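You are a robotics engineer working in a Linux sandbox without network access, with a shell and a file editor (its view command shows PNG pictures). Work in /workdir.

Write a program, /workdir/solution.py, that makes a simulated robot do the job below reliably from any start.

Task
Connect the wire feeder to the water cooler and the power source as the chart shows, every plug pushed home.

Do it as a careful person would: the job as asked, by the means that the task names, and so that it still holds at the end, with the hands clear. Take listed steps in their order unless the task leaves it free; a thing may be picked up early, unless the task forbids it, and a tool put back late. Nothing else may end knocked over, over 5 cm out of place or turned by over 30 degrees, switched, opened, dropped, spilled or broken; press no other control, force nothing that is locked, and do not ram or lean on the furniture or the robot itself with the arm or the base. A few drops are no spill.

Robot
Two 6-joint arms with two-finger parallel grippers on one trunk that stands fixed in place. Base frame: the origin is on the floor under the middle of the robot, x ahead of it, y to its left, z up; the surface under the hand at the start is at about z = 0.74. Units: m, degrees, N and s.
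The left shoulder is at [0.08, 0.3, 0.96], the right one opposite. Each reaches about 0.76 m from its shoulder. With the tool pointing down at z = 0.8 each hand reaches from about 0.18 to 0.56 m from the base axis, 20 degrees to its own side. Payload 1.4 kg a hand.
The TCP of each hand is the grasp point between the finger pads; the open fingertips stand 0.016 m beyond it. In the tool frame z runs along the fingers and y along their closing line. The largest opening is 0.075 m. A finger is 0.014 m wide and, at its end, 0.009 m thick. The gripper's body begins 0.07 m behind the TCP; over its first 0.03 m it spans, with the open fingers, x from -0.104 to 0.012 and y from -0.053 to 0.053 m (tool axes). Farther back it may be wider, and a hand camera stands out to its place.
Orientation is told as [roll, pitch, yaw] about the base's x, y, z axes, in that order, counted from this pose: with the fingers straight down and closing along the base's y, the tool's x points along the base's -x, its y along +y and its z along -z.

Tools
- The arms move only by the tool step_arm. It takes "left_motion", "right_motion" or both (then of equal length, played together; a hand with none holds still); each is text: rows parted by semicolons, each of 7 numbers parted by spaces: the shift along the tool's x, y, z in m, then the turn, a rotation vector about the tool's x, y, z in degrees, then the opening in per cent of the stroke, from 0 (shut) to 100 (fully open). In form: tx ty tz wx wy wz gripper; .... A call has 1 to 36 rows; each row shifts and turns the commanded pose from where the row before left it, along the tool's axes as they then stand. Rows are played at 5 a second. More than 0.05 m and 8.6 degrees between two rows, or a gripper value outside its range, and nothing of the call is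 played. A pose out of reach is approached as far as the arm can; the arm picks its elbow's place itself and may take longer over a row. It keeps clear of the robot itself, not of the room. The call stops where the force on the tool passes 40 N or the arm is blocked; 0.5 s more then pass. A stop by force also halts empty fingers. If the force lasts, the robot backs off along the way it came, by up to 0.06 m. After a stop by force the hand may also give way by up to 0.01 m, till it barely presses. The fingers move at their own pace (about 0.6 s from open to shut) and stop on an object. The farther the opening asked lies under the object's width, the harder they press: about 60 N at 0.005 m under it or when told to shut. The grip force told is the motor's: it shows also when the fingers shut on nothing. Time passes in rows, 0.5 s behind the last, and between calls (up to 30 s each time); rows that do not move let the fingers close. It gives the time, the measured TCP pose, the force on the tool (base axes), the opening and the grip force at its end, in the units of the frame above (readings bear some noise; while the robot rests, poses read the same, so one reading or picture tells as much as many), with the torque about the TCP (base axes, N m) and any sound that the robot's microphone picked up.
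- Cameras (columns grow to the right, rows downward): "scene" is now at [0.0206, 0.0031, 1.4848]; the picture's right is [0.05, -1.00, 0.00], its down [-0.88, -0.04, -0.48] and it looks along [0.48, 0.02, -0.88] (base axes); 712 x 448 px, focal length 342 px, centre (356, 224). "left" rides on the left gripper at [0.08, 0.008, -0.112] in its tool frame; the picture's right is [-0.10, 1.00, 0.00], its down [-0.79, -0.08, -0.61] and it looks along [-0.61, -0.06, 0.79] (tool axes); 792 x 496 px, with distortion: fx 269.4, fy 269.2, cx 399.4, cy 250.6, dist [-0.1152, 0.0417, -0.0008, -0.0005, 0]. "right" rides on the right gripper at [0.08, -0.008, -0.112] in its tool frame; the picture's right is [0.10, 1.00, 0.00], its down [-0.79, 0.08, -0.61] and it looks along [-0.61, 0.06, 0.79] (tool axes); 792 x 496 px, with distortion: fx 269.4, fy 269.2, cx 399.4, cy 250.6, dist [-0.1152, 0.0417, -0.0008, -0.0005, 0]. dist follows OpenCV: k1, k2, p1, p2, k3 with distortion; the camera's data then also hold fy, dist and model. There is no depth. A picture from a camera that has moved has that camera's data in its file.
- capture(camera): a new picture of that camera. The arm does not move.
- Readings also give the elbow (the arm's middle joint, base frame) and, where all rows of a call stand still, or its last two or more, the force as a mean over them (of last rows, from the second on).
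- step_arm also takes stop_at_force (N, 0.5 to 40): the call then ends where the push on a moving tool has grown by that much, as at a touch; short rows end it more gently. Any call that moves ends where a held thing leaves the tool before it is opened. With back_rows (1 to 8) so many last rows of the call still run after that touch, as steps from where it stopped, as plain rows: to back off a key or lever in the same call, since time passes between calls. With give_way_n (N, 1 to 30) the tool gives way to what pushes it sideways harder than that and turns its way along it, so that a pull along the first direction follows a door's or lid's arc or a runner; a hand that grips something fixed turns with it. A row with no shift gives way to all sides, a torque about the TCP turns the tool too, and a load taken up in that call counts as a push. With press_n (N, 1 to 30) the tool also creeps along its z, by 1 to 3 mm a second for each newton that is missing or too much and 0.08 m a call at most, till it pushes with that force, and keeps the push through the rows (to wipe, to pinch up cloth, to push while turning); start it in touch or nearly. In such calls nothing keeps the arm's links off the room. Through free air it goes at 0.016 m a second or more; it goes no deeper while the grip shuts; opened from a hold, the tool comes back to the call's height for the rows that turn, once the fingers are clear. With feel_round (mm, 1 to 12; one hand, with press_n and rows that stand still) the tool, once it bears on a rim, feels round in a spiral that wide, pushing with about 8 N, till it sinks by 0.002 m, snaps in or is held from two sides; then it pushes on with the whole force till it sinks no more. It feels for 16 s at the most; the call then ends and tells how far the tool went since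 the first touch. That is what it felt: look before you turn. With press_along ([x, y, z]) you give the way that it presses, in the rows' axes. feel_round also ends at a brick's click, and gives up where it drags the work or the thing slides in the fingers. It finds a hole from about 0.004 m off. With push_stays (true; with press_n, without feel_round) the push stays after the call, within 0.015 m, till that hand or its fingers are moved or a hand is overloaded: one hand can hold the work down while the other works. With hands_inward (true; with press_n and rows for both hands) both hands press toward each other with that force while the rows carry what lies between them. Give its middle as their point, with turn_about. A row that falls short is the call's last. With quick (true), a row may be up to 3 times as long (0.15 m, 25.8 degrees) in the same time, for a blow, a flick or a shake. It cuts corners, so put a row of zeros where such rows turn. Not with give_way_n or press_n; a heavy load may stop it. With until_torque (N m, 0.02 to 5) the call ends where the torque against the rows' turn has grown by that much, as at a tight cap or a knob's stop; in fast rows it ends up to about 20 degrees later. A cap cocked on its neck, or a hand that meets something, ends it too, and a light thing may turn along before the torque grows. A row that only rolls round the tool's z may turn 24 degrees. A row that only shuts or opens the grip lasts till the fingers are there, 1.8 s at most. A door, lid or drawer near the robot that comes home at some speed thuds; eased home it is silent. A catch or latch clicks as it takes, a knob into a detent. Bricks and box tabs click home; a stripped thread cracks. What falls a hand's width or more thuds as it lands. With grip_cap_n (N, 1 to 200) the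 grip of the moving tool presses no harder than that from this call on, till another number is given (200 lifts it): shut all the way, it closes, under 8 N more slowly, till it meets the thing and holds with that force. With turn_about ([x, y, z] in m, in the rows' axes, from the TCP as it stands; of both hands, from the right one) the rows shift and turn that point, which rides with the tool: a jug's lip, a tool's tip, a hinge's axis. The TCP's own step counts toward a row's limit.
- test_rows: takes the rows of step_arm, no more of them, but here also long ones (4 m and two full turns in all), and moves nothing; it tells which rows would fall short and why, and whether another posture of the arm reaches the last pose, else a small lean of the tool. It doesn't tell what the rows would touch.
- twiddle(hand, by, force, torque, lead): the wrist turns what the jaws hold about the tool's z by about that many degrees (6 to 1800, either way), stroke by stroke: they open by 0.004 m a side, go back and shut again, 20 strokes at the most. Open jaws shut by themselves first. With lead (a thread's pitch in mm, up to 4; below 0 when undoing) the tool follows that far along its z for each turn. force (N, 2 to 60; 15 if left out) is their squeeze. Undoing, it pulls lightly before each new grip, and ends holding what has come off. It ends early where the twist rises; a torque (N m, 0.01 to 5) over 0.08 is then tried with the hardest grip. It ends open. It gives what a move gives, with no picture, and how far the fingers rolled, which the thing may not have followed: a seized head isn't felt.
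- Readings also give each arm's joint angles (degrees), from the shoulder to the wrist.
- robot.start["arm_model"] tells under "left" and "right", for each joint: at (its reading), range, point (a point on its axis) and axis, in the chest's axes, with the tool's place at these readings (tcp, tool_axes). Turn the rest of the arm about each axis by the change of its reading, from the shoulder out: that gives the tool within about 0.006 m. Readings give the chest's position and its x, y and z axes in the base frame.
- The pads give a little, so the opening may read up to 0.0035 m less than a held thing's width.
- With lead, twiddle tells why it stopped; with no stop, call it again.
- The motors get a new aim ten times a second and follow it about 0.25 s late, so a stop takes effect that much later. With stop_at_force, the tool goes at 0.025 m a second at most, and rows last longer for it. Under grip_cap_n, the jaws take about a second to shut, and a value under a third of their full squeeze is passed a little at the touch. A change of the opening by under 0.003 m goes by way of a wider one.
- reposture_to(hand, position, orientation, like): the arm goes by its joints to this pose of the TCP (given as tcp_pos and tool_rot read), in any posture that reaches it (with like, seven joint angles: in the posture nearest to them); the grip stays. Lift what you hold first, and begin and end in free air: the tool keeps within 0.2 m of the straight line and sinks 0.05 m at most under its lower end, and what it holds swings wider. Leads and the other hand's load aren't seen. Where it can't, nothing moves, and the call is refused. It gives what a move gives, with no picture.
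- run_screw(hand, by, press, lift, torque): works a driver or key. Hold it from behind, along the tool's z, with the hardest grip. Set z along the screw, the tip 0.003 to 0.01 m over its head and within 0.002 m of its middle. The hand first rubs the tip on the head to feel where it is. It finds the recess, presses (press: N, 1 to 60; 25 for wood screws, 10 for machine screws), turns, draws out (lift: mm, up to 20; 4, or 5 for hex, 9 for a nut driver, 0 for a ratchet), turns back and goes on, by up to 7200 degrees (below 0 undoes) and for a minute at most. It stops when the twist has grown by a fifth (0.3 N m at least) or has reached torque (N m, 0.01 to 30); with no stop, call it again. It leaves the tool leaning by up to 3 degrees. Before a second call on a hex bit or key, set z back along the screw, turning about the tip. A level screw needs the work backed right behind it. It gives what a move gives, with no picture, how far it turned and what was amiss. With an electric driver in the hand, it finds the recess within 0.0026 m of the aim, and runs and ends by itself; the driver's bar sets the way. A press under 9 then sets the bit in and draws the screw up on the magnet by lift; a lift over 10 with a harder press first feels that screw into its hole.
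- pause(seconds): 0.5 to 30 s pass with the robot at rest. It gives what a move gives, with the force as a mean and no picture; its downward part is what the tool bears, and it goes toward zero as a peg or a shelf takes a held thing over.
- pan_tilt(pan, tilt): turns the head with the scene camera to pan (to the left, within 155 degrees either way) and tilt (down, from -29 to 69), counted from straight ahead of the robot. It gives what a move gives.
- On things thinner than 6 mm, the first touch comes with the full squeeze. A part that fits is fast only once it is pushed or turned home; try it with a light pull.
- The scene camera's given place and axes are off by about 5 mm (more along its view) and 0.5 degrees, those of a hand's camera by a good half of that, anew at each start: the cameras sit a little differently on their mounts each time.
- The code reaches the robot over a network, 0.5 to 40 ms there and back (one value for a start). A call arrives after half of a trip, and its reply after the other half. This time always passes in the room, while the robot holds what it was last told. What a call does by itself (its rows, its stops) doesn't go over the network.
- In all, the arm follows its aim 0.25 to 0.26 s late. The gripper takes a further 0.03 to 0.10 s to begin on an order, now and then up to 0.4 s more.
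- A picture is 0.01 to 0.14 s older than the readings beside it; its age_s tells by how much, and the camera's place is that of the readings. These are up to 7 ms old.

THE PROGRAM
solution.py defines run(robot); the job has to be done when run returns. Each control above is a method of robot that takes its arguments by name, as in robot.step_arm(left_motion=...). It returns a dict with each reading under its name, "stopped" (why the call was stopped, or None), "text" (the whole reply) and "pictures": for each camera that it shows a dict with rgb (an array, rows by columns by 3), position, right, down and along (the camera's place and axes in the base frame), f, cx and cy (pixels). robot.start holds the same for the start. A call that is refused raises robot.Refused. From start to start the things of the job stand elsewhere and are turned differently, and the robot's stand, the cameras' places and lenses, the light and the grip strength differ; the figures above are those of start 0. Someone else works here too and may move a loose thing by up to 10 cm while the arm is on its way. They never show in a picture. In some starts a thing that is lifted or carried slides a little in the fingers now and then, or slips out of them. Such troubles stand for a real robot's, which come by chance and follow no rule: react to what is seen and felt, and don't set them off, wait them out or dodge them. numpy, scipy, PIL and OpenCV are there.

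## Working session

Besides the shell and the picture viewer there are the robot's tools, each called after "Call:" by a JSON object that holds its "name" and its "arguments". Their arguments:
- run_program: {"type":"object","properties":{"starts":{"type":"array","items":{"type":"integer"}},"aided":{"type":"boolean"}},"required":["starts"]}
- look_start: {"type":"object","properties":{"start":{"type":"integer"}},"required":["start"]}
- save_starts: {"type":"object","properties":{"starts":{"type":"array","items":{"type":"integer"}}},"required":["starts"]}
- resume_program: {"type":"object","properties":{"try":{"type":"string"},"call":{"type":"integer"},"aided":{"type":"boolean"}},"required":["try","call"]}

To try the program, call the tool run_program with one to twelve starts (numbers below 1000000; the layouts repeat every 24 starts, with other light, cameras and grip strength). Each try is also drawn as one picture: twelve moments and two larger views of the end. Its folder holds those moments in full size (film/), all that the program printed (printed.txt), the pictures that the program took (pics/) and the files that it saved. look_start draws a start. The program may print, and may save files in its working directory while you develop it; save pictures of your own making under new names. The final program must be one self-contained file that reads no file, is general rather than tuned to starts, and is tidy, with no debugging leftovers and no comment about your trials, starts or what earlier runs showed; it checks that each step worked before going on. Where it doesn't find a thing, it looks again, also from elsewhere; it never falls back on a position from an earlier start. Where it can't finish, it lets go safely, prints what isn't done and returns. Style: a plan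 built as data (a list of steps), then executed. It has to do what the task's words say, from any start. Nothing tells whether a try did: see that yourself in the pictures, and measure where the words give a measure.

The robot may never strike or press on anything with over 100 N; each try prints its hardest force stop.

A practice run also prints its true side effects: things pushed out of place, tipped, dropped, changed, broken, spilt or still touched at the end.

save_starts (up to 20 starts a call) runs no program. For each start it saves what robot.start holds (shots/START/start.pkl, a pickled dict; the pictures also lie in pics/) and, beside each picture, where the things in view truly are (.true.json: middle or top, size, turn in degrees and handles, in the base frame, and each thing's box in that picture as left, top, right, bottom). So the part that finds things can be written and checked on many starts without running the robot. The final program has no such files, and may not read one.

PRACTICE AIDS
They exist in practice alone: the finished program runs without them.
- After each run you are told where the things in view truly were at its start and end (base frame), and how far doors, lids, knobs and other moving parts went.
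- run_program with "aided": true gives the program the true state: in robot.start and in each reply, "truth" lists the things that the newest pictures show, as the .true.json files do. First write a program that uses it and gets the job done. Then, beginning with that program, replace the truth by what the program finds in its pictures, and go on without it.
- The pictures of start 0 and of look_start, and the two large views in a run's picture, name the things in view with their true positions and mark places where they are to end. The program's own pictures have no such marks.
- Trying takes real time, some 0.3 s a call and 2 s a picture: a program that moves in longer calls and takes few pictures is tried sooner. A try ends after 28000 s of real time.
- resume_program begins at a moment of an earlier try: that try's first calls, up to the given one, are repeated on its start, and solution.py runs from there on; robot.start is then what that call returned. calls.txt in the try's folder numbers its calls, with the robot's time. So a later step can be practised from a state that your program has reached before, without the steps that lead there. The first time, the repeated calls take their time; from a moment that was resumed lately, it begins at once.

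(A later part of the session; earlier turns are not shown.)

```bash
cd /workdir && cat src/p7_job.py
```

```text
# ------------------------------------------------------------------------------ the job

STILL = level(0, 0, 0, 0)
MOVES, SEARCHES = 24, 3
STROKES = (7, 14)  # how often a plug feels for its socket, after a first look at it and after a second
FLEX = 0.0003  # how far an arm bends, unknown to its readings, for each newton
PUSHES = ((7, 0.0006), (13, 0.0015), (20, 0.003), (26, 0.003), (31, 0.003), (35, 0.003))  # newtons, and the depth they must reach
PULLS = (4, 10, 16, 21, 26, 30, 34, 37)
INWARD = np.array([MM, 0, 0])
WIGGLE = 2 * DEG * np.array([(1, 0), (0, 1), (-1, 0), (0, -1), (0, 0)])


class Push:
    """Feels for a socket with a held plug, and pushes it home. Places are those of its tip in the socket's frame."""

    def __init__(self, job, hold, mouth):
        self.job, self.body, self.side, self.mouth, self.plug = job, job.body, hold.side, mouth, hold.plug
        self.deepest = hold.lead.pin + 0.006
        self.frame = level(*mouth.at, mouth.heading)
        self.likeliest = MM * np.array([0, 0.5 + 0.7 * SIDES[hold.side], 0])
        self.wind_up = np.zeros(3)
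        self.lag = STILL

    @property
    def tip(self):
        return (self.frame.inverse() @ self.job.tool(self.side) @ self.plug).at

    @property
    def clicked(self):
        return "snap" in self.body.heard

    def tool_at(self, place, tilt=(0, 0)):
        return self.mouth.moved(self.frame.axes @ place).nudged([0, 0, 0, 0, *tilt]) @ self.plug.inverse()

    def command(self, place, force=0, tilt=(0, 0)):
        """What keeps the soft wrist at a place while the tip bears on with a force."""
        q = backward(self.side, self.job.as_read(self.side, self.tool_at(place + self.wind_up, tilt)))
        tips = forward(self.side, q + 1e-5 * np.vstack([np.zeros(6), np.eye(6)])).points([self.plug.at])[:, 0]
        torque = (tips[1:] - tips[0]) / 1e-5 @ self.mouth.ahead * force
        return forward(self.side, q + torque / JOINT_STIFFNESS) @ self.lag

    def play(self, *commands):
        self.body.play({self.side: commands}, pace=0.2)

    def run_up(self, place):
        """Draws back and comes slowly up to a place, so that the joints' friction always acts the same way."""
        back = np.r_[place[0] - 0.005, self.tip[1:]]
        self.play(self.command(back), *(self.command(place - short * INWARD) for short in (8, 8, 6.5, 5, 3.5, 2, 1, 0)))
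        self.wind_up += 0.7 * (place - self.tip)

    def find_rim(self):
        """Touches the socket beside its hole. Returns how deep that is."""
        beside = self.likeliest + [0, -0.007 * SIDES[self.side], 0.002]
        self.job.settle(self.side, self.tool_at(beside - 16 * INWARD))
        self.lag = self.body.read[self.side].inverse() @ self.body.aim[self.side]
        self.run_up(beside - 8 * INWARD)
        for depth in range(-5, 10, 2):
            self.play(self.command(beside + (depth - 1) * INWARD), self.command(beside + depth * INWARD))
            if self.tip[0] < (depth - 2.3) * MM:
                break
        force = PUSHES[0][0]
        self.play(self.command(self.tip + INWARD, force / 2), self.command(self.tip + 2 * INWARD, force))
        return self.tip[0] - FLEX * force

    def drive(self, rim):
        """Pushes ever harder, as long as the plug seems to be in the hole, till it clicks. Returns how deep it has gone."""
        entry = self.tip
        depth = entry[0] - rim
        for force, least in PUSHES:
            last = -1
            while last + 0.001 < depth < self.deepest and not self.clicked:
                place = self.tip + 2 * INWARD + 0.25 * (entry - self.tip) * [0, 1, 1]
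                rising = [self.command(place - INWARD, force - 3)] if last < 0 else []
                self.play(*rising, *(self.command(place, force, tilt) for tilt in (WIGGLE if force > 30 else WIGGLE[-1:])))
                last, depth = depth, self.tip[0] - FLEX * force - rim
            if depth < least:
                break
        return depth

    def pull(self, rim):
        """Pulls ever harder till the plug is out of the hole. Returns whether it is."""
        for force in PULLS:
            if self.tip[0] + FLEX * force > rim:
                self.play(self.command(self.tip - 3 * INWARD, -force), self.command(self.tip - 4 * INWARD, -force))
        return self.tip[0] < rim + 0.004

    def run(self, strokes):
        rim = self.find_rim()
        spots = MM * grid([0], np.arange(-10, 10.1, 0.5), np.arange(-10, 10.1, 0.5))
        across_fingers = (spots - self.likeliest) @ self.frame.axes.T @ self.mouth.axes
        chance = (1 + np.square(across_fingers / [1, 0.004, 0.0055]).sum(1)) ** -2
        for _ in range(strokes):
            aim = spots[np.argmax(chance)] + [rim, 0, 0.0007]
            self.run_up(aim - 3 * INWARD)
            self.play(*(self.command(aim + depth * INWARD) for depth in (-2, -1, 0, 1)))
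            touch = self.tip
            depth = self.drive(rim)
            if self.clicked:
                return self.play(self.command(np.r_[rim + depth, touch[1:]]))
            if depth > PUSHES[-1][1]:
                self.pull(rim)
                raise Setback("the plug did not click home")
            apart = np.square(spots - touch)[:, 1:].sum(1)
            chance *= 1 - 0.95 * np.exp(-apart / 0.002 ** 2)
            chance *= 1 - 0.5 * np.exp(-np.square(spots + [0, 0, 0.0007] - aim)[:, 1:].sum(1) / 0.001 ** 2)
            if depth > PUSHES[0][1]:
                chance *= 0.2 + np.exp(-apart / 0.003 ** 2)
        raise Setback("the plug did not find the socket")


class Job:
    def __init__(self, robot):
        self.robot = robot
        self.body = Body(robot)
        mounts = {side: self.body.read[side].inverse() @ View(side, robot.start["pictures"][side]).read for side in SIDES}
        self.calibration = Calibration(self.body.read, mounts)
        self.drift = {side: STILL for side in SIDES}
        self.mounted = set()
        self.arms = []
        self.seated = []
        self.holds = {}
        self.tried = []
        self.misses = self.searches = self.snags = 0
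        self.way_out = {}

    # --- seeing

    def view(self, camera, picture=None):
        """A picture with its pose, its looks and the robot marked in it."""
        view = View(camera, picture or self.robot.capture(camera=camera)["pictures"][camera])
        if camera in SIDES and camera not in self.mounted and self.body.opening[camera] > STROKE - 0.002:
            if self.calibration.fit_mount(view, STROKE):
                self.mounted.add(camera)
        view.pose = self.calibration.camera(view)
        for side in SIDES:
            if side == camera:
                view.mark_hand(self.calibration.mount[side], self.body.opening[side])
            else:
                centres, radii = self.balls(side)
                view.mark_balls(centres, radii + 0.008)
        view.mark_trunk()
        view.classify()
        return view

    def look(self, camera, picture=None, wide=False):
        """A picture that has also been used to correct the calibration."""
        view = self.view(camera, picture)
        if camera == "scene" and not self.holds:
            self.calibration.find_machines(view)
        view.anchored = self.calibration.update(view, view.robot, wide)
        if camera in SIDES and not view.anchored:
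            view.anchored = self.calibration.update(view, view.robot, wide=True)
        if camera in SIDES:
            self.drift[camera] = view.pose @ self.calibration.camera(view).inverse()
        return view

    def bench(self, camera):
        return Bench(self.look(camera), self.calibration, self.seated)

    def lookout(self, side, wanted):
        """The pose with room for an arm that comes nearest to the wanted (back, left, heading, lean) at the feeder."""
        places = grid(np.arange(0.1, 0.25, 0.03), np.arange(-0.48, 0.49, 0.04), wanted[2] + np.arange(-40, 41, 20) * DEG,
                      np.array([10, 28, 47]) * DEG)
        back, left, heading, lean = places.T
        spots = self.calibration.panel("feeder") @ level(-back, left, 0.11 - 0.06 * lean, heading)
        tools = Pose(spots.at, tool_axes(spots.heading, lean))
        gap = self.room(side).clearance_at(tools, STROKE)
        merit = np.minimum(gap, 0.035) - np.abs(places - wanted) @ [0.05, 0.02, 0.01, 0.01]
        best = np.argmax(np.where(gap > 0.02, merit, -1))
        return (tools[best], merit[best]) if gap[best] > 0.02 else (None, -1)

    def benches(self):
        """The bench as the head sees it, then as a hand sees it toward the left and toward the right."""
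        yield self.bench("scene")
        for way in SIDES.values():
            lookouts = {side: self.lookout(side, (0.17, -0.05 * way, 90 * DEG * way, 28 * DEG)) for side in self.arms}
            side = max(lookouts, key=lambda side: lookouts[side][1])
            if lookouts[side][0] is not None:
                self.go({side: lookouts[side][0]})
                bench = self.bench(side)
                self.park(side)
                yield bench

    # --- moving

    def joints(self, side):
        return self.calibration.true_joints(side, self.body.read[side])

    def balls(self, side):
        return self.calibration.balls(side, self.joints(side), self.body.opening[side])

    def tool(self, side):
        return self.drift[side] @ self.calibration.true_tool(side, self.body.read[side])

    def as_read(self, side, tool):
        return self.calibration.read_tool(side, self.drift[side].inverse() @ tool)

    def room(self, side, alone=False):
        far = other(side)
        if alone:
            return Room(side, self.calibration, self.seated)
        return Room(side, self.calibration, self.seated, self.balls(far), self.hanging(far).at if list(self.holds) == [far] else -UP)

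    def room_beside(self, side, far_tool):
        """An arm's room when the other arm's tool is at a pose."""
        far = other(side)
        return Room(side, self.calibration, self.seated, self.calibration.balls(far, self.calibration.joints(far, far_tool), 0.03))

    def anchor(self, colour):
        """Where the cable leaves the lead's seated plug, if there is one."""
        return next((socket_outlet(self.calibration, *end) for end in self.seated if end[0] == colour), None)

    def outlet(self, side):
        return self.holds[side].outlet(self.tool(side) @ self.holds[side].in_hand)

    def hanging(self, side):
        """Poses along the lead that hangs from this hand, down to the tip of its other plug."""
        return dangling(self.outlet(side), self.holds[side].hanging_length)

    @property
    def cable(self):
        """How much cable there is between the hands, or between one hand and the other plug."""
        return CABLE_LENGTH + sum(hold.cable - CABLE_LENGTH for hold in self.holds.values())

    def go(self, goals, pace=1.0):
        """Takes one arm or both by a clear way to tool poses."""
        goal = np.array([self.calibration.joints(side, tool) for side, tool in goals.items()])
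        if overstretched(goal).any():
            raise Setback("a place is out of reach")
        movers = [Mover(self.room(side, alone=len(goals) == 2), max(self.body.opening[side], self.body.grip[side]),
                        self.holds[side].load if side in self.holds else np.zeros((0, 3))) for side in goals]
        ties = []
        for side in set(goals) & set(self.holds):
            ties = [self.anchor(self.holds[side].colour), *(self.outlet(far) for far in self.holds if far not in goals)]
        ties = [tie.points([(STIFF_END, 0, 0)])[0] for tie in ties if tie]
        route = Router(movers, ties, tether_length(self.cable)).route(np.array([self.joints(side) for side in goals]), goal)
        self.drift.update({side: STILL for side in goals})
        self.body.move({side: forward(side, self.calibration.read_joints(side, route[:, i])) for i, side in enumerate(goals)},
                       pace=pace, rest=1)
        for side in goals:
            if np.linalg.norm(self.body.read[side].at - self.body.aim[side].at) > 0.025 + 0.015 * len(goals):
                raise Setback(f"the {side} arm fell short")

    def glide(self, side, *tools, pace=0.5, **options):
        self.body.move({side: [self.as_read(side, tool) for tool in tools]}, pace=pace, **options)

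    def settle(self, side, tool, within=0.0007):
        """Glides to a pose, and makes up for what the soft joints leave short."""
        for _ in range(3):
            self.glide(side, tool, rest=1)
            if not within < np.linalg.norm(self.tool(side).at - tool.at) < 0.008:
                break

    def park(self, side):
        missing = PARKED - self.calibration.read_joints(side, self.joints(side))
        if np.abs(missing).max() > 6 * DEG:
            self.go({side: self.calibration.tool(side, self.joints(side) + missing)})

    # --- choosing what to take

    def open_machines(self, colour):
        return [machine for machine, _ in CHART[colour] if (colour, machine) not in self.seated]

    def worth(self, hold):
        """A hold's merit, less something if it is like one that has been tried, if its plug is in doubt or if it is the other arm's end."""
        alike = sum(side == hold.side and np.linalg.norm(at - hold.spine.at) < 0.025 for side, at in self.tried)
        inward = max(-SIDES[hold.side] * hold.spine.ahead @ self.calibration.panel("feeder").axes[:, 1], 0)
        return hold.merit - 0.008 * alike * (1 + alike) - (alike > 2) - 0.04 * max(0.5 - hold.sighting.match, 0) - 0.008 * inward

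    def choose_hold(self, colour):
        """The best hold on a lead that lies on the bench, or None; and all its ends that were seen.

        While no plug of it can be had, the hands look too.
        """
        best, seen = None, []
        for bench in self.benches():
            ends = bench.ends_or_lost(LEADS[colour])
            holds = [hold for end in ends for side in self.arms for hold in moving_holds(self.room(side), colour, end)]
            best = max(filter(None, [best, *(hold for hold in holds if self.worth(hold) > -0.3)]), key=self.worth, default=None)
            seen += ends
            if best and best.sighting.match > 0:
                break
        return best, seen

    # --- handling leads

    def aim_again(self, hold):
        """The hold, corrected sideways by a look from close behind."""
        bench, lead = self.bench(hold.side), hold.lead
        if hold.behind > lead.length:
            spine, match = bench.cable_near(lead, hold.spine)
        else:
            plug, match = bench.plug_near(lead, hold.sighting.plug)
            spine = plug @ hold.sighting.plug.inverse() @ hold.spine
        if match > PLUG_MATCH:
            spine = spine.moved((spine.inverse() @ hold.spine).at[0] * spine.ahead)
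            if room_to_grasp(self.room(hold.side), hold.tools_at(spine), hold.radius) > -0.001:
                return replace(hold, spine=spine)
        if bench.shows("wood", hold.spine.points(grid(np.linspace(-0.015, 0.015, 7), [0], [0]))).mean() > 0:
< truncated lines 300-331 >
...pine)
            self.touch_down(side, behind, above)
            self.glide(side, before, pace=0.2)
            self.way_out[side] = before.moved(0.06 * UP)

    def pick_up(self, colour):
        hold, ends = self.choose_hold(colour)
        if not hold:
            self.searches += 1
            self.rake(LEADS[colour], ends)
            raise Setback(f"the {colour} lead is not in view and in reach")
        side = hold.side
        self.tried.append((side, hold.spine.at))
        self.body.grip[side] = open_for(hold.radius)
        self.go({side: hold.tools_at(hold.spine)[1]})
        hold = self.aim_again(hold)
        self.touch_down(side, *hold.tools_at(hold.spine))
        self.close_on(hold, hold.spine @ level(hold.behind, 0, 0, 0))
        self.back_away()

    def put_down(self, hold):
        """Lays a held end on the bench: right there if the lead's other plug is seated, else out to the side."""
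        side, room = hold.side, self.room(hold.side)
        wanted = self.tool(side) @ hold.in_hand
        if not self.anchor(hold.colour):
            wanted = station(self.calibration, side) @ level(-hold.behind, 0, 0, 0)
        tool, above = hold.tools_at(*place_to_lay(room, self.bench("scene"), hold, wanted))
        hanging = self.outlet(side).at[2] > TABLE + hold.cable
        for pose in [*(lowering_poses(room, hold, self.outlet(side), above) if hanging else ()), above]:
            self.go({side: pose}, pace=0.5)
        self.touch_down(side, tool.toward(above, 0.04), above)
        del self.holds[side]

    def hoist(self, hold):
        """Lifts a lead by its held end till it hangs free. What lies on it slides off, and so does the cable if it lies on the hand."""
        room, outlet = self.room(hold.side), self.outlet(hold.side)
        spot = hanging_spot(self.room(other(hold.side), alone=True), hold.lead, self.misses)
        self.misses += 1
        if hold.ready:
            first = shedding_pose(room, hold, outlet, spot, np.copysign(1, outlet.axes[2, 1]) * (-1) ** self.misses)
        else:
            first = outlet.at[2] < TABLE + hold.cable and leaving_pose(room, hold, outlet, spot, self.joints(hold.side))
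        for tool in filter(None, (first, hoisting_pose(room, hold, spot))):
            self.go({hold.side: tool}, pace=0.5)

    def spread(self):
        """Brings both hands to where the lead sags between them, high over the bench."""
        self.go({side: spread_pose(self.room(side, alone=True), hold, self.cable) for side, hold in self.holds.items()})

    def let_go(self, hold):
        """Of two held ends, lets this one hang from the other."""
        side, keeper = hold.side, self.holds[other(hold.side)]
        self.spread()
        high = hoisting_pose(self.room(keeper.side, alone=True), keeper, hanging_spot(self.room(side, alone=True), hold.lead, 0))
        low = releasing_pose(self.room_beside(side, high), hold, keeper.outlet(high @ keeper.in_hand), self.cable, self.joints(side))
        self.go({keeper.side: high, side: low})
        del self.holds[side]
        self.body.set_grip(side, STROKE)
        self.glide(side, low.moved(0.07 * (low @ hold.in_hand).axes[:, 2]))

    def watch_hanging(self, side, lead, expected):
        """Finds a hanging plug, and waits till it has stopped swinging."""
        last, seen, unseen = np.zeros(2), expected, 0
        for _ in range(12):
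            sight = Sight(self.view(side))
            plug, match = find_hanging(sight, lead, Pose(seen.at, expected.axes), 0.07)
            if match < 2 * PLUG_MATCH:
                plug, match = max((plug, match), find_hanging(sight, lead, expected, 0.15), key=lambda fit: fit[1])
            if match > PLUG_MATCH:
                seen, pixel = plug, sight.view.project(plug.at - lead.length / 2 * plug.ahead)[0]
                if np.linalg.norm(pixel - last) < 2.5:
                    return seen
                last = pixel
            unseen = 0 if match > PLUG_MATCH else unseen + 1
            if unseen > 2:
                raise Setback("the plug does not hang where it should")
            self.body.wait(1.5)
        raise Setback("the plug keeps swinging")

    def reach_for_hanging(self, far):
        """Brings the free hand up to the plug that hangs from this hold. One that a kink keeps aside is brought over first."""
        side, lead = other(far.side), far.lead
        self.body.grip[side] = STROKE
        expected = facing(self.room(side), lead, self.hanging(far.side)[-1])
        self.go({side: taking_poses(lead, expected)[0]})
        seen = self.watch_hanging(side, lead, expected)
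        if far.ready and self.misses < 2 and seen.at[2] > expected.at[2] + 0.05:
            raise Setback("the cable lies on the hand that holds it")
        if np.linalg.norm(seen.at - expected.at) > 0.05:
            outlet = self.outlet(far.side)
            self.go({far.side: shifted_pose(self.room(far.side), far, outlet, expected.at - seen.at)}, pace=0.3)
            seen = self.watch_hanging(side, lead, expected.moved(seen.at - expected.at + self.outlet(far.side).at - outlet.at))
        plug = facing(self.room(side), lead, seen)
        if plug.axes[:, 2] @ seen.axes[:, 2] < np.cos(25 * DEG):
            self.go({side: taking_poses(lead, plug)[0]})
        return plug

    def take_hanging(self, far):
        """Takes the plug that hangs from the other hand's hold, ready for its socket, after a look at it from three sides."""
        side, lead, sights = other(far.side), far.lead, []
        plug = self.reach_for_hanging(far)
        self.way_out[side], *lookouts, _ = taking_poses(lead, plug)
        for tool in lookouts:
            self.glide(side, tool, pace=0.7, rest=1)
            sights.append(Sight(self.look(side)))
        plug, cable, match = fit_hanging(sights, lead, plug, 0.025)
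        if match < 2 * PLUG_MATCH:
            raise Setback("the plug does not hang still")
        self.settle(side, taking_poses(lead, eased(self.room(side), lead, clear_of_cable(lead, plug, cable)))[-1])
        self.close_on(ready_hold(side, far.colour), plug)
        far.cable -= np.clip((plug.at - self.hanging(far.side).at[-1])[2] - 0.02, 0, 0.1)

    def mouth(self, hold):
        """The socket for a held plug, rolled to suit the hand."""
        room = Room(hold.side, self.calibration, [end for end in self.seated if end != (hold.colour, hold.machine)])
        return plugging_pose(room, hold.lead, self.calibration.socket(hold.machine, hold.colour), hold.plug)

    def plug_in(self, hold):
        """Takes a held plug to its socket, with the other end following if that is held too, and pushes it home."""
        side, partner, mouth = hold.side, self.holds.get(other(hold.side)), self.mouth(hold)
        panel = self.calibration.panel(hold.machine)
        toward_middle = np.copysign(1, (panel.at - mouth.at) @ panel.axes[:, 1] + 0.01 * SIDES[side]) * panel.axes[:, 1]
        beside_label = (0.047 if hold.colour == "black" else 0.038) * toward_middle
        goals = {side: mouth.moved(0.004 * UP - 0.028 * mouth.ahead + beside_label) @ hold.plug.inverse()}
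        if partner:
            goals[partner.side] = following_pose(self.room_beside(partner.side, goals[side]), partner,
                                                 socket_outlet(self.calibration, hold.colour, hold.machine))
            self.spread()
        self.go(goals)
        seen = held_plug(self.look(side), hold.lead, self.tool(side) @ hold.plug)
        hold.plug = self.tool(side).inverse() @ seen
        if abs(self.body.opening[side] - hold.width) > 0.002 or askew(hold.lead, hold.plug):
            hold.ready = False
            raise Setback("the plug has slid in the fingers")
        hold.pushes += 1
        hold.ready = hold.pushes < len(STROKES)
        self.way_out[side] = self.mouth(hold).moved(-0.028 * mouth.ahead) @ hold.plug.inverse()
        self.glide(side, self.way_out[side], rest=1)
        self.look(side)
        mouth = self.mouth(hold)
        Push(self, hold, mouth).run(STROKES[hold.pushes - 1])
        self.seated.append((hold.colour, hold.machine))
        del self.holds[side]
        self.way_out[side] = self.tool(side).moved(0.035 * mouth.axes[:, 2] - 0.02 * mouth.ahead)

    def unplug(self, colour):
        """Draws a lead's only seated plug out again, so that the other one can be taken afresh."""
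        side = next(side for side in SIDES if (colour, machine_for(colour, side)) in self.seated)
        hold, partner = replace(ready_hold(side, colour), plug=nominal_plug(LEADS[colour])), self.holds.get(other(side))

        def poses():
            mouth = self.mouth(hold)
            plug = mouth.moved(hold.lead.pin * mouth.ahead)
            return mouth, plug, plug.moved(0.04 * mouth.axes[:, 2] - 0.02 * mouth.ahead) @ hold.plug.inverse()

        above = poses()[2]
        if partner:
            self.go({partner.side: following_pose(self.room_beside(partner.side, above), partner, self.anchor(colour))})
        self.body.grip[side] = open_for(hold.radius)
        self.go({side: above})
        self.look(side)
        mouth, plug, self.way_out[side] = poses()
        self.settle(side, plug @ hold.plug.inverse())
        self.close_on(hold, plug)
        if not Push(self, self.holds[side], mouth).pull(0):
            del self.holds[side]
            raise Setback("the plug does not come out")
        self.seated.remove((colour, hold.machine))
        self.way_out[side] = mouth.moved(-0.03 * mouth.ahead) @ self.holds[side].plug.inverse()

    def back_away(self):
        while self.way_out:
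            self.glide(*self.way_out.popitem())

    def check_holds(self):
        """Notes what has slid in the fingers or out of them."""
        for side, hold in list(self.holds.items()):
            width = self.body.opening[side]
            if width < 0.004 or self.snags > 2:
                print(f"The {hold.colour} lead {'is caught' if self.snags > 2 else 'has slipped'}, and the {side} hand gives it up.")
                del self.holds[side]
                self.snags = min(self.snags, 2)
            elif abs(width - hold.width) > 0.002:
                hold.ready = False

    def free_hands(self):
        """Opens, backs away and parks each hand that has nothing to hold, in spite of setbacks."""
        for _ in range(3):
            try:
                self.check_holds()
                free = [side for side in SIDES if side not in self.holds]
                for side in free:
                    if self.body.grip[side] == 0:
                        self.body.set_grip(side, min(STROKE, self.body.opening[side] + 0.015))
                self.back_away()
                for side in free:
                    self.park(side)
                return
            except Setback as setback:
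                print(f"Freeing the hands: {setback}")

    def attempt(self, action, *details):
        try:
            action(*details)
        except (Setback, ValueError) as setback:
            print(f"Setback: {setback}")
            self.snags += isinstance(setback, Snag)
        self.free_hands()

    def next_move(self, colour):
        """Does the next thing toward seating a lead. Both plugs are taken ready first, so that neither end falls off the bench."""
        holds = sorted(self.holds.values(), key=lambda hold: (hold.ready, hold.machine != "feeder"))
        if len(holds) == len(self.open_machines(colour)) and holds[0].ready:
            self.plug_in(holds[0])
        elif self.anchor(colour):
            self.unplug(colour)
        elif not holds:
            self.pick_up(colour)
        elif len(holds) == 2:
            self.let_go(holds[0])
            self.take_hanging(holds[1])
        elif self.misses > 3:
            self.put_down(holds[0])
        else:
            self.hoist(holds[0])
            self.take_hanging(holds[0])

    def lay_all_down(self):
        for side in 2 * list(self.holds):
            if side in self.holds:
                self.attempt(self.let_go if len(self.holds) == 2 else self.put_down, self.holds[side])
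        self.holds.clear()
        self.free_hands()

    def look_close(self, side):
        tool, _ = self.lookout(side, (0.1, 0.12 * SIDES[side], 0, 47 * DEG))
        if tool:
            self.go({side: tool})
            if self.look(side, wide=True).anchored and side not in self.arms:
                self.arms.append(side)

    # --- the steps

    def get_bearings(self):
        """Finds the machines, and the errors of the cameras and of the arms."""
        pictures = self.robot.start["pictures"]
        self.look("scene", pictures["scene"])
        self.arms = [side for side in SIDES if self.look(side, pictures[side], wide=True).anchored]
        self.free_hands()
        self.look("scene")
        for side in SIDES:
            self.attempt(self.look_close, side)

    def lay_out(self, colour, lifted=False):
        """Lays one end of a lead out to the side, where it stays in reach when the other leads hang over the bench."""
        self.tried = []
        for _ in range(0 if self.anchor(colour) else 3):
            if not self.holds:
                self.attempt(self.pick_up, colour)
        if lifted and self.holds:
            self.attempt(self.hoist, *self.holds.values())
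        self.lay_all_down()

    def uncover(self, colour):
        """Lifts off what lies on a lead near the bench's edge, since that would fall when the lead is hoisted."""
        bench = self.bench("scene")
        for rider in LEADS:
            crossing = self.calibration.front.inverse().points(bench.crossing(LEADS[rider], LEADS[colour]))
            if rider != colour and (crossing[:, 0] < -0.16).any():
                self.lay_out(rider, lifted=True)

    def connect(self, colour):
        """Brings this lead's plugs into their sockets, unless they sit there."""
        self.tried, self.searches = [], 0
        for _ in range(MOVES):
            if self.searches < SEARCHES and self.open_machines(colour):
                self.attempt(self.next_move, colour)
        self.lay_all_down()

    def report(self):
        for colour, ends in CHART.items():
            for machine in self.open_machines(colour):
                print(f"Not done: the {colour} lead is not in {dict(ends)[machine]} of the {machine}.")


def make_plan():
    """The leads go in from right to left, and lower sockets before the ones over them. A second round makes good what is missing."""
    return [
        ("get_bearings",),
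        ("uncover", "black"),
        ("connect", "black"),
        ("uncover", "green"),
        ("connect", "green"),
        ("uncover", "grey"),
        ("connect", "grey"),
        ("lay_out", "red"),
        ("connect", "blue"),
        ("connect", "red"),
        *(("connect", colour) for colour in ("black", "green", "grey", "blue", "red")),
        ("report",),
    ]


def run(robot):
    job = Job(robot)
    for action, *details in make_plan():
        getattr(job, action)(*details)
```

```bash
cd /workdir && cat src/p5_motion.py; cat dev/harness.py; cat dev/build.py
```

```text
# ------------------------------------------------------------------------------ moving the arms

PARKED = np.array([0, -15, 78, 62, 90, 0]) * DEG
JOINT_LEVER = np.array([0.4, 0.45, 0.35, 0.25, 0.2, 0.12])
ROW_SHIFT, ROW_TURN = 0.048, 8.4 * DEG
FINGER_COUNT = 2 * len(FINGER_BALLS)


class Setback(Exception):
    """Something did not work out; the step can be tried again."""


class Snag(Setback):
    """A move was stopped."""


def other(side):
    return "left" if side == "right" else "right"


def rows_needed(start, end):
    cosine = (np.sum(start.axes * end.axes, (-2, -1)) - 1) / 2
    return np.maximum(np.linalg.norm(end.at - start.at, axis=-1) / ROW_SHIFT,
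                      np.arccos(np.clip(cosine, -1, 1)) / ROW_TURN)


class Body:
    """The robot's readings and commands. Its poses are as the arms read them, not calibrated."""

    def __init__(self, robot):
        self.robot = robot
        self.popped = False
        self.note(robot.start)
        self.aim = dict(self.read)
        self.grip = {side: STROKE for side in SIDES}

    def note(self, reply):
        self.read, self.opening, self.force = {}, {}, {}
        for side in SIDES:
            turned = Rotation.from_euler("xyz", reply[side + "_tool_rot"], degrees=True).as_matrix()
            self.read[side] = Pose(np.array(reply[side + "_tcp_pos"], float), turned @ np.diag([-1.0, 1, -1]))
            self.opening[side] = float(reply[side + "_opening"])
            self.force[side] = np.array(reply[side + "_contact_force"], float)
        self.heard = " ".join(line for line in reply["text"].splitlines() if line.startswith("heard"))
        self.popped |= "pop" in self.heard

    def play(self, paths, pace=1.0, rest=0, **options):
        """Takes the commanded poses, in step, along straight lines through the paths, then rests for some rows."""
        rows = {side: [] for side in paths}
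        for poses in zip(*paths.values()):
            count = int(max(rows_needed(self.aim[side], pose) for side, pose in zip(paths, poses)) / pace) + 1
            for side, pose in zip(paths, poses):
                line = self.aim[side].toward(pose, np.linspace(0, 1, count + 1))
                steps = line[:-1].inverse() @ line[1:]
                rows[side] += list(np.column_stack([steps.at, turn_vector(steps.axes) / DEG]))
                self.aim[side] = pose
        texts = {side: [" ".join(f"{value:.5f}" for value in (*row, min(100 * self.grip[side] / STROKE, 100)))
                        for row in rows[side] + [np.zeros(6)] * rest] for side in paths}
        for first in range(0, max(map(len, texts.values())), 36):
            try:
                reply = self.robot.step_arm(**{side + "_motion": ";".join(texts[side][first:first + 36]) for side in paths}, **options)
                self.note(reply)
                trouble = reply["stopped"]
            except self.robot.Refused as refusal:
                trouble = f"refused: {refusal}"
            if trouble:
                self.aim.update({side: self.read[side] for side in paths})
                raise Snag(f"a move was {trouble}")

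    def move(self, paths, **options):
        """Like play, but counted from where the tools have got to, which takes out their lag."""
        self.aim.update({side: self.read[side] for side in paths})
        self.play(paths, **options)

    def wait(self, seconds):
        self.note(self.robot.pause(seconds=seconds))

    def set_grip(self, side, opening):
        self.grip[side] = opening
        self.play({side: []}, rest=2)


def gap_between(balls, far_balls):
    """How much farther apart two arms are than they have to be."""
    (centres, radii), (far_centres, far_radii) = balls, far_balls
    apart = np.linalg.norm(centres[..., ::2, None, :] - far_centres[..., None, ::2, :], axis=-1)
    return (apart - radii[::2, None] - far_radii[::2]).min((-2, -1)) - 0.03


def socket_outlet(calibration, colour, machine):
    """Where the cable leaves a plug that sits in this socket."""
    lead = LEADS[colour]
    return calibration.socket(machine, colour) @ level(lead.pin - lead.length, 0, 0, np.pi)


def hanging_loop(first, last):
    """Points along the drooping cable between two outlets."""
    t = np.linspace(0, 1, 24)[:, None]
    arm = 0.75 * (CABLE_LENGTH - 0.7 * np.linalg.norm(first.at - last.at))
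    bulge = 3 * t * (1 - t) * arm * ((1 - t) * first.ahead + t * last.ahead)
    return first.at + t * t * (3 - 2 * t) * (last.at - first.at) + bulge - 0.05 * (4 * t * (1 - t)) ** 1.5 * UP


def dangling(outlets, length):
    """Poses, with x onward, along a cable that hangs free from an outlet. The first index counts along it."""
    lengths = np.linspace(0, length, 31).reshape((-1,) + (1,) * outlets.heading.ndim)
    slant = np.arccos(np.clip(-outlets.ahead[..., 2], -1, 1)) * np.exp(-lengths / BEND_LENGTH)
    steps = np.stack([np.sin(slant), 0 * slant, -np.cos(slant)], -1) * length / 30
    return Pose(outlets.at, spin(2, outlets.heading)) @ Pose(np.cumsum(steps, 0) - (steps + steps[0]) / 2, spin(1, np.pi / 2 - slant))


class Room:
    """What one arm has to keep clear of: firm things, the other arm's balls, and the leads that hang from their sockets."""

    def __init__(self, side, calibration, seated, far_balls=None, far_lead=-UP):
        self.side, self.calibration, self.far_balls = side, calibration, far_balls
        self.firm = [*calibration.boxes(seated), *TRUNK, *SHOULDERS,
                     Box(calibration.panel("cooler"), (-0.5, WALL + 0.02, -1), (1, 1, 1))]
        outlets = [[socket_outlet(calibration, *end) for end in seated if end[0] == colour] for colour in LEADS]
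        self.loops = np.vstack([far_lead] + [hanging_loop(ends[0], ends[-1]) for ends in outlets if ends])

    def leeway(self, q):
        """How far the joints are from their limits, counted as a gap."""
        read = self.calibration.read_joints(self.side, q)
        return 0.15 * np.minimum(read - JOINT_RANGE[:, 0], JOINT_RANGE[:, 1] - read).min(-1) - overstretched(q)

    def reaches(self, tools):
        return self.leeway(self.calibration.joints(self.side, tools)) > 0.002

    def least_turn(self, angles, tools_at):
        """For many tool poses that depend on an angle: the smallest that lets the arm reach at ease, and its merit."""
        angles = np.array(angles) * DEG
        leeway = np.array([self.leeway(self.calibration.joints(self.side, tools_at(angle))) for angle in angles])
        merit = np.where(leeway > 0.002, np.minimum(leeway - 0.014, 0), -1) - 0.012 * np.abs(angles)[:, None]
        return angles[merit.argmax(0)], merit.max(0)

    def clearance(self, q, opening):
        """The least gap between the arm and anything firm."""
        centres, radii = self.calibration.balls(self.side, q, opening)
        gap = np.min([box.distance(centres) for box in self.firm], 0)
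        gap[..., -len(WRIST_BALLS) - 9:] -= 0.006
        gap[..., -2:] += 0.05
        over_bench = centres[..., 2] - TABLE + 0.03 * (np.arange(len(radii)) < FINGER_COUNT)
        least = np.minimum((np.minimum(gap, over_bench) - radii).min(-1), self.leeway(q))
        return least if self.far_balls is None else np.minimum(least, gap_between((centres, radii), self.far_balls))

    def clearance_at(self, tools, opening):
        return self.clearance(self.calibration.joints(self.side, tools), opening)

    def across_to_loops(self, spines, alongs):
        """The least distance, seen from above, between the hanging leads and some points along each spine."""
        return distances(spines.points(grid(alongs, [0], [0]))[..., :2], self.loops[:, :2]).min((-2, -1))

    def gap_to_loops(self, tools, balls):
        """The least gap between the hanging leads and some balls (x, y, z, radius) that ride on the tool."""
        return (distances(tools.points(balls[:, :3]), self.loops).min(-1) - balls[:, 3]).min(-1) - 0.012


@dataclass
class Mover:
    """An arm about to move. Its load is some points, in the tool's frame, on a lead that it carries: the first on the cable."""
    room: Room
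    opening: float
    load: np.ndarray


class Router:
    """Finds clear ways for one arm or for both. Joint angles have one row for each mover.

    Where two movers carry a lead, or one does and its other end is tied to a place, the ends stay within the tether's length.
    A lead that hangs free must not leave the hand upward, or it would fall over the arm.
    """

    def __init__(self, movers, ties, tether):
        self.movers, self.ties, self.tether = movers, ties, tether
        self.calibration = movers[0].room.calibration
        self.sides = [mover.room.side for mover in movers]

    def tools(self, q):
        return [self.calibration.tool(side, q[..., i, :]) for i, side in enumerate(self.sides)]

    def joints(self, tools):
        return np.stack([self.calibration.joints(side, tool) for side, tool in zip(self.sides, tools)], -2)

    def gaps(self, q):
        """Columns of gaps that must stay open, followed by each mover's gap to the lying and hanging leads."""
        firm, soft, ties = [], [], list(self.ties)
        for i, (mover, tool) in enumerate(zip(self.movers, self.tools(q))):
            firm.append(mover.room.clearance(q[:, i], mover.opening))
            balls = np.vstack([hand_balls(mover.opening), np.column_stack([mover.load, np.full(len(mover.load), 0.02)])])
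            low = (tool.points(balls[:, :3])[..., 2] - balls[:, 3]).min(1) - TABLE - 0.025
            soft.append(np.minimum(mover.room.gap_to_loops(tool, balls), low) + 0.01)
            if len(mover.load):
                carried = tool.points(mover.load)
                firm.append(np.min([carried[..., 2] - TABLE] + [box.distance(carried) - 0.008 for box in mover.room.firm], 0)[:, 1:].min(1))
                ties.append(carried[:, 0])
        if len(self.movers) == 2:
            firm.append(gap_between(*(self.calibration.balls(side, q[:, i], 0.03) for i, side in enumerate(self.sides))))
        if len(ties) == 2:
            firm.append(self.tether - np.linalg.norm(ties[0] - ties[1], axis=-1))
        elif ties:
            firm.append(0.05 * (0.75 - unit(carried[:, 0] - carried[:, 1])[:, 2]))
        return np.stack(firm + soft, -1)

    def climb_out(self, q):
        """The joint angles straight above these, for each mover as far up as is clear and is needed."""
        count, heights = len(self.movers), []
        for i in range(count):
            lifts = 0.01 * np.arange(15)[:, None] * (np.arange(count) == i)
            gap = self.gaps(self.joints([tool.moved(lift[:, None] * UP) for tool, lift in zip(self.tools(q), lifts.T)]))
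            fine = (gap >= np.minimum(gap[0] - 0.003, 0.012))[:, :-count].all(1) & np.r_[True, gap[:-1, i - count] < 0.02]
            heights.append(0.01 * max(np.argmin(np.r_[fine, False]) - 1, 0))
        return self.joints([tool.moved(height * UP) for tool, height in zip(self.tools(q), heights)])

    def straight(self, start, goal, shares):
        """Joint angles along the way on which the tools go straight."""
        return self.joints([a.toward(b, shares) for a, b in zip(self.tools(start), self.tools(goal))])

    def rows_between(self, start, goal):
        rows = max(rows_needed(a, b) for a, b in zip(self.tools(start), self.tools(goal)))
        return self.straight(start, goal, np.linspace(0, 1, int(np.ceil(rows / 0.9 - 0.001)) + 1))[1:]

    def route(self, start, goal):
        """Joint angles, a row apart, along a clear way that rises out of the leads and sinks among them upright."""
        rise, descent = self.climb_out(start), self.climb_out(goal)
        for margin, mind_leads in ((0.02, True), (0.012, True), (0.012, False), (0.005, False)):
            detour = self.detour(rise, descent, margin, mind_leads)
            if detour is not None:
                corners = [start, rise, *detour, descent, goal]
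                return np.vstack([self.rows_between(a, b) for a, b in zip(corners[:-1], corners[1:])])
        raise Setback("there is no clear way")

    def vias(self, start, goal):
        """Random joint angles round the way that is straight in the joints, and round the one that is straight in the room."""
        shares = RANDOM.uniform(size=200)
        vias = RANDOM.permutation(np.vstack([start + shares[:, None, None] * (goal - start), self.straight(start, goal, shares)]))
        vias[::2, -1] = RANDOM.permutation(vias[::2, -1])
        vias += RANDOM.uniform(0, 0.7, (400, 1, 1)) ** 3 * (PARKED - vias) * [0, 1, 1, 1, 0, 0]
        return vias + RANDOM.uniform(0, 0.25, (400, 1, 1)) ** 2 * RANDOM.normal(size=vias.shape) / JOINT_LEVER

    def detour(self, start, goal, margin, mind_leads):
        """Corners between two sets of joint angles that keep the gaps open by a margin, except near the ends; or None."""
        def distance(a, b):
            return np.linalg.norm((a - b) * JOINT_LEVER, axis=-1).max(-1)

        ends = np.array([start, goal])
        at_ends = self.gaps(ends)

        def clear(q):
            wanted = np.minimum((at_ends + 0.1 * distance(q[:, None], ends)[..., None]).min(1) - 0.003, margin)
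            wanted[:, -len(self.movers):] -= 0.007 if mind_leads else 1
            return (self.gaps(q) >= wanted).all(1)

        def passable(a, b):
            line = self.straight(a, b, np.linspace(0, 1, int(distance(a, b) / 0.015) + 3))
            return (np.abs(np.diff(line, axis=0)) < 20 * DEG).all() and clear(line).all()

        for lift in (0, 0.03, 0.06, 0.09):
            over_start, over_goal = self.joints([tool.moved(lift * UP) for tool in self.tools(ends)])
            if passable(over_start, over_goal) and passable(start, over_start) and passable(over_goal, goal):
                return [over_start, over_goal]
        vias = self.vias(start, goal)
        nodes = np.vstack([ends, vias[clear(vias)][:40]])
        cost = distance(nodes[:, None], nodes) ** 1.2 + 0.02
        checked = set()
        for _ in range(80):
            onward = dijkstra(cost, indices=1, return_predecessors=True)[1]
            if onward[0] < 0:
                break
            chain = [0]
            while chain[-1] != 1:
                chain.append(onward[chain[-1]])
            for a, b in set(zip(chain[:-1], chain[1:])) - checked:
                if not passable(nodes[a], nodes[b]):
                    cost[a, b] = cost[b, a] = np.inf
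                    break
                checked.add((a, b))
            else:
                return nodes[chain[1:-1]]
        return None


"""dev harness: logs calls, snapshots the job; solution.py sets options and calls run"""
import sys,pickle,time,copy,functools,traceback,io,builtins
sys.path.insert(0,'/workdir/dev')
import sol; from sol import *
np.set_printoptions(precision=4,suppress=True,linewidth=200)
class Proxy:
    def __init__(s,robot,n=0):
        s.r=robot; s.start=robot.start; s.Refused=robot.Refused; s.n=n; s.log=[]; s.last=robot.start; s.truth=robot.start.get('truth')
    def __getattr__(s,name):
        if name.startswith('__'): raise AttributeError(name)
        def call(**kw):
            r=getattr(s.r,name)(**kw); s.n+=1
            if 'time_s' in r: s.last=r
            if 'truth' in r and name=='capture': s.truth=r['truth']
            s.log.append((s.n,name,kw,{k:v for k,v in r.items() if k!='pictures'}))
            for l in r['text'].split('\n'):
                if l and not l.startswith(('left_','right_','time_s','chest','head','truth','left joints','right joints','picture','stops so')) and name!='capture': say('   |',l[:120])
            return r
        return call
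P=None; LOG=[None]; FAIL=[]
def say(*a):
    if LOG[0] is None: LOG[0]=open('log.txt','w')
    print(f'[{P.n} {P.last["time_s"]:.0f}s]',*a,file=LOG[0],flush=True)
def told(*a): say('!!',*a); FAIL.append(a)
class Pk(pickle.Pickler):
    def persistent_id(s,o):
        if o is P: return 'robot'
        if isinstance(o,(Bench,View)): return 'none'
class Un(pickle.Unpickler):
    def persistent_load(s,i): return P if i=='robot' else None
def snap(job,tag,extra=None):
    with open(f'snap_{P.n:03d}_{tag}.pkl','wb') as f: Pk(f).dump((job,extra))
def load(f): return Un(open(f,'rb')).load()
def wrap(cls,name,before=None,after=None):
    f=getattr(cls,name)
    def g(self,*a,**k):
        if before: before(self,*a,**k)
        r=f(self,*a,**k)
        if after: after(self,r,*a,**k)
        return r
    setattr(cls,name,g)
def tplug(colour,near):
    c=[t for t in (P.truth or []) if t['name']==colour+' plug' and 'centre' in t]
    return min(c,key=lambda t:np.linalg.norm(np.array(t['centre'])-near)) if c else None
def cmp(colour,plug):
    c=plug.at-plug.ahead*LEADS[colour].length/2; t=tplug(colour,c)
    return '' if t is None else "T(%.0f %.1f %.1f)"%tuple((np.array(t['centre'])-c)@plug.axes*1e3)+f" tilt {t['tilt']}"
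def fr(p):
    q=JOB[0].calibration.panel('feeder').inverse()@p; return f'{-q.at[0]*100:.0f}/{q.at[1]*100:+.0f}@{q.heading/DEG:.0f}'
def hs(h): return f"{h.side[0].upper()} {fr(h.spine)} s{h.behind*1e3:.0f}{' flip' if h.flip else ''} l{h.lean/DEG:.0f} r{h.roll/DEG:.0f} m{h.merit*1e3:.0f} match {h.sighting.match:.2f}"
def ts(side,tool):
    j=JOB[0]; p=tool@j.holds[side].in_hand; return f'{side[0].upper()} {fr(p)} h{(p.at[2]-TABLE)*100:.0f}'+(f' dip{-np.arcsin(np.clip(p.ahead[2],-1,1))/DEG:.0f}' if abs(p.ahead[2])>0.1 else '')+(f' r{np.arctan2(p.axes[2,1],p.axes[2,2])/DEG:.0f}' if abs(p.axes[2,1])>0.1 else '')
VERB=[0]
def hooks():
    sol.print=told
    wrap(Job,'choose_hold',after=lambda j,r,*a:say('hold',hs(r[0]),cmp(r[0].colour,r[0].sighting.plug)) if r[0] else say('nohold',[(fr(e.plug),round(e.credit,2),int(e.shown.sum())) for e in r[1]]))
    wrap(Job,'aim_again',after=lambda j,h,h0:(AIM.__setitem__(0,h),say('aimed' if h is not h0 else 'BLIND',np.round((h0.spine.inverse()@h.spine).at[:2]*1e3,1),f'{(h.spine.heading-h0.spine.heading)/DEG:.1f}',cmp(h.colour,h.spine@level(h.behind,0,0,0)) if h.ready else '')))
    def grip(b,r,side,o):
        if o==0 and not AIM[0]: say('shut',b.opening[side])
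        if o==0 and AIM[0]:
            j=JOB[0]; h=AIM[0]; t=h.tools_at(h.spine)[0]; e=t.inverse()@j.tool(side); say('shut',b.opening[side],'F',b.force[side],'tool err',np.round((j.tool(side).at-t.at)@h.spine.axes*1e3,1),np.round(turn_vector(e.axes)/DEG,1))
    wrap(Body,'set_grip',after=grip)
    def lk(j,v,cam,*a,**k):
        if cam!='scene':
            d=j.drift[cam]; t=j.calibration.true_tool(cam,j.body.read[cam])
            if VERB[0]>1 or not v.anchored: say('look',cam,v.anchored,'drift',np.round(((d@t).at-t.at)*1e3,1),np.round(turn_vector(d.axes)/DEG,2),np.round(j.calibration.state[Calibration.SLOTS[cam]][:6]/DEG,1))
        elif not v.anchored: say('look scene',v.anchored)
        snap(j,'look',(cam,v.pose))
    wrap(Job,'look',after=lk)
    def ph(p):
        j=p.job; side,mouth,held=p.side,p.mouth,p.plug; h=j.holds[side]; snap(j,'push',(side,h.lead,mouth,held)); PUSH[:]=[side,mouth,held]; say('push',side[0].upper()+h.machine[0],'roll',round(np.arcsin(mouth.axes[2,1])/DEG),'held',np.round((nominal_plug(h.lead).inverse()@held).at*1e3,1),cmp(h.colour,j.tool(side)@held))
    def done(*a):
        if TIPS: say('   tips',''.join(TIPS))
        PUSH.clear(); TIPS.clear()
    wrap(Push,'run',before=lambda p,*a:ph(p),after=done); wrap(Push,'find_rim',after=lambda p,r:TIPS.append(' rim %.1f'%(r*1e3))); wrap(Push,'drive',before=lambda p,r:TIPS.append(' [%.1f %.1f %.1f:'%((p.tip[0]-r)*1e3,*p.tip[1:]*1e3)),after=lambda p,d,r:TIPS.append(' =%.1f]'%(d*1e3)))
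    def pl(b,r,paths,*a,**k):
        if PUSH and TIPS and TIPS[-1][-1] in ':)':
            side=PUSH[0]; TIPS.append('(%.1f %.1f %.1f %.0fN)'%(*((JOB[0].tool(side)@PUSH[2]).at-PUSH[1].at)@spin(2,PUSH[1].heading)*1e3,-b.force[side]@PUSH[1].ahead))
    wrap(Body,'play',after=pl)
    wrap(Job,'free_hands',before=done)
    def go(j,goals,**k):
        if set(goals)&set(j.holds): say('carry',' '.join(ts(s,t) for s,t in goals.items()))
    wrap(Job,'go',before=go)
    wrap(Job,'put_down',before=lambda j,h:say('down',h.side[0].upper()))
    wrap(Job,'hoist',before=lambda j,h:say('hoist',h.side[0].upper()))
    wrap(Job,'let_go',before=lambda j,h:say('letgo',h.side[0].upper()))
    wrap(Job,'take_hanging',before=lambda j,h:(AIM.__setitem__(0,None),say('take',other(h.side)[0].upper())),after=lambda j,r,h:say('taken',j.body.opening[other(h.side)],np.round((nominal_plug(h.lead).inverse()@j.holds[other(h.side)].plug).at*1e3,1)))
    wrap(Job,'view',after=lambda j,v,*a,**k:(setattr(v,'n',P.n),setattr(v,'raw',v.pose)))
    orise=sol.held_plug
    def ro(view,lead,plug):
        p=orise(view,lead,plug); d=plug.inverse()@p; r=d.at[2]; colour=[c for c in LEADS if LEADS[c] is lead][0]; say('rise %.1f/%.0f'%(r*1e3,d.ahead[2]/DEG),cmp(colour,p),'est %.0f'%(90+p.ahead[2]/DEG)); pickle.dump((colour,plug,view.pose,view.camera,JOB[0].calibration.mount,JOB[0].body.opening,r,tplug(colour,plug.at)),open(f'rise_{P.n:03d}.pkl','wb')); return p
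    sol.held_plug=ro
    wrap(Job,'unplug',before=lambda j,c:(AIM.__setitem__(0,None),say('unplug')))
    def pb(p,rim): PUSH[:]=[p.side,p.mouth,p.plug]; TIPS.append(' pull:')
    wrap(Push,'pull',before=pb)
    wrap(Job,'reach_for_hanging',after=lambda j,r,h:say('hangs',np.round((r.at-j.hanging(h.side).at[-1])*100)))
    ofit=sol.fit_hanging
    def fh(sights,lead,guess,doubt):
        plug,cab,m=ofit(sights,lead,guess,doubt); colour=[c for c in LEADS if LEADS[c] is lead][0]; d=guess.inverse()@plug; mid=level(-lead.length/2,0,0,0)
        say('fit',len(sights),'m%.2f'%m,'moved',np.round((mid.inverse()@d@mid).at*1e3,1),np.round(turn_vector(d.axes)[1:]/DEG,1),'tilt %.1f'%(np.arccos(-plug.ahead[2])/DEG),'b%.1f'%(-(plug.inverse()@cab).ahead[2]/DEG),''.join(str(getattr(s.view,'anchored',''))[:1] for s in sights),cmp(colour,plug))
        pickle.dump((colour,guess,plug,sights[-1].view.pose,sights[-1].view.camera,JOB[0].calibration.mount,JOB[0].tool(sights[-1].view.camera),[(s.view.n,s.view.pose,s.view.raw,getattr(s.view,'anchored',None)) for s in sights]),open(f'fit_{P.n:03d}.pkl','wb')); return plug,cab,m
    sol.fit_hanging=fh
    wrap(Job,'get_bearings',after=lambda j,r:say('arms',j.arms,'mounted',j.mounted))
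    def cn(j,colour,**k):
        if sum(c==colour for c,_ in j.seated)<2: say('==',colour,f'real {time.time()-T0:.0f}')
    def ch(j,colour):
        snap(j,'step',colour)
        if time.time()-T0>LIMIT[0]: raise TimeoutError
    wrap(Job,'next_move',before=ch)
    def att(j,action,*a):
        def g(*a):
            try: action(*a)
            except ValueError: traceback.print_exc(file=LOG[0]); raise
        return oatt(j,g,*a)
    oatt=Job.attempt; Job.attempt=att
    wrap(Job,'connect',before=cn); wrap(Job,'lay_out',before=cn)
    wrap(Job,'__init__',after=lambda j,*a:JOB.__setitem__(0,j))
AIM=[None]
JOB=[None];TIPS=[];PUSH=[];T0=time.time();LIMIT=[1e9]
def start(robot,resume=None,verbose=0):
    global P
    VERB[0]=verbose; hooks()
    P=Proxy(robot,int(resume.split('snap_')[1].split('_')[0]) if resume else 0)
    if resume: JOB[0],extra=load(resume); return JOB[0],extra
    return None,None
def judge(job):
    P.capture(camera='scene'); out=[]
    for colour,lead in LEADS.items():
        for m,_ in CHART[colour]:
            s=job.calibration.socket(m,colour); c=s.at+s.ahead*(lead.pin-lead.length/2); t=tplug(colour,c)
            e=None if t is None else (np.array(t['centre'])-c)@s.axes*1e3
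            ok=e is not None and np.abs(e).max()<5; say('end',colour,m,(colour,m) in job.seated,None if e is None else e.round(1))
            if not ok or (colour,m) not in job.seated: out.append(colour+'/'+m[0])
    return out
def run(robot,verbose=1,limit=1200):
    LIMIT[0]=limit; start(robot,None,verbose)
    try: sol.run(P)
    except TimeoutError: print('TIMEOUT')
    except Exception: traceback.print_exc(file=LOG[0]); print(traceback.format_exc()[-400:])
    finally:
        miss=judge(JOB[0]) if P.truth else '?'; print('seated',len(JOB[0].seated),'missing',miss,'setbacks',len(FAIL),f'real {time.time()-T0:.0f} cpu {time.process_time():.0f}'); finish()
def finish(): pickle.dump(P.log,open('log.pkl','wb'))
import glob,sys
src=''.join(open(f).read() for f in sorted(glob.glob('/workdir/src/p*.py'))).rstrip('\n')+'\n'
open('/workdir/dev/sol.py','w').write(src)
if 'final' in sys.argv: open('/workdir/solution.py','w').write(src)
```

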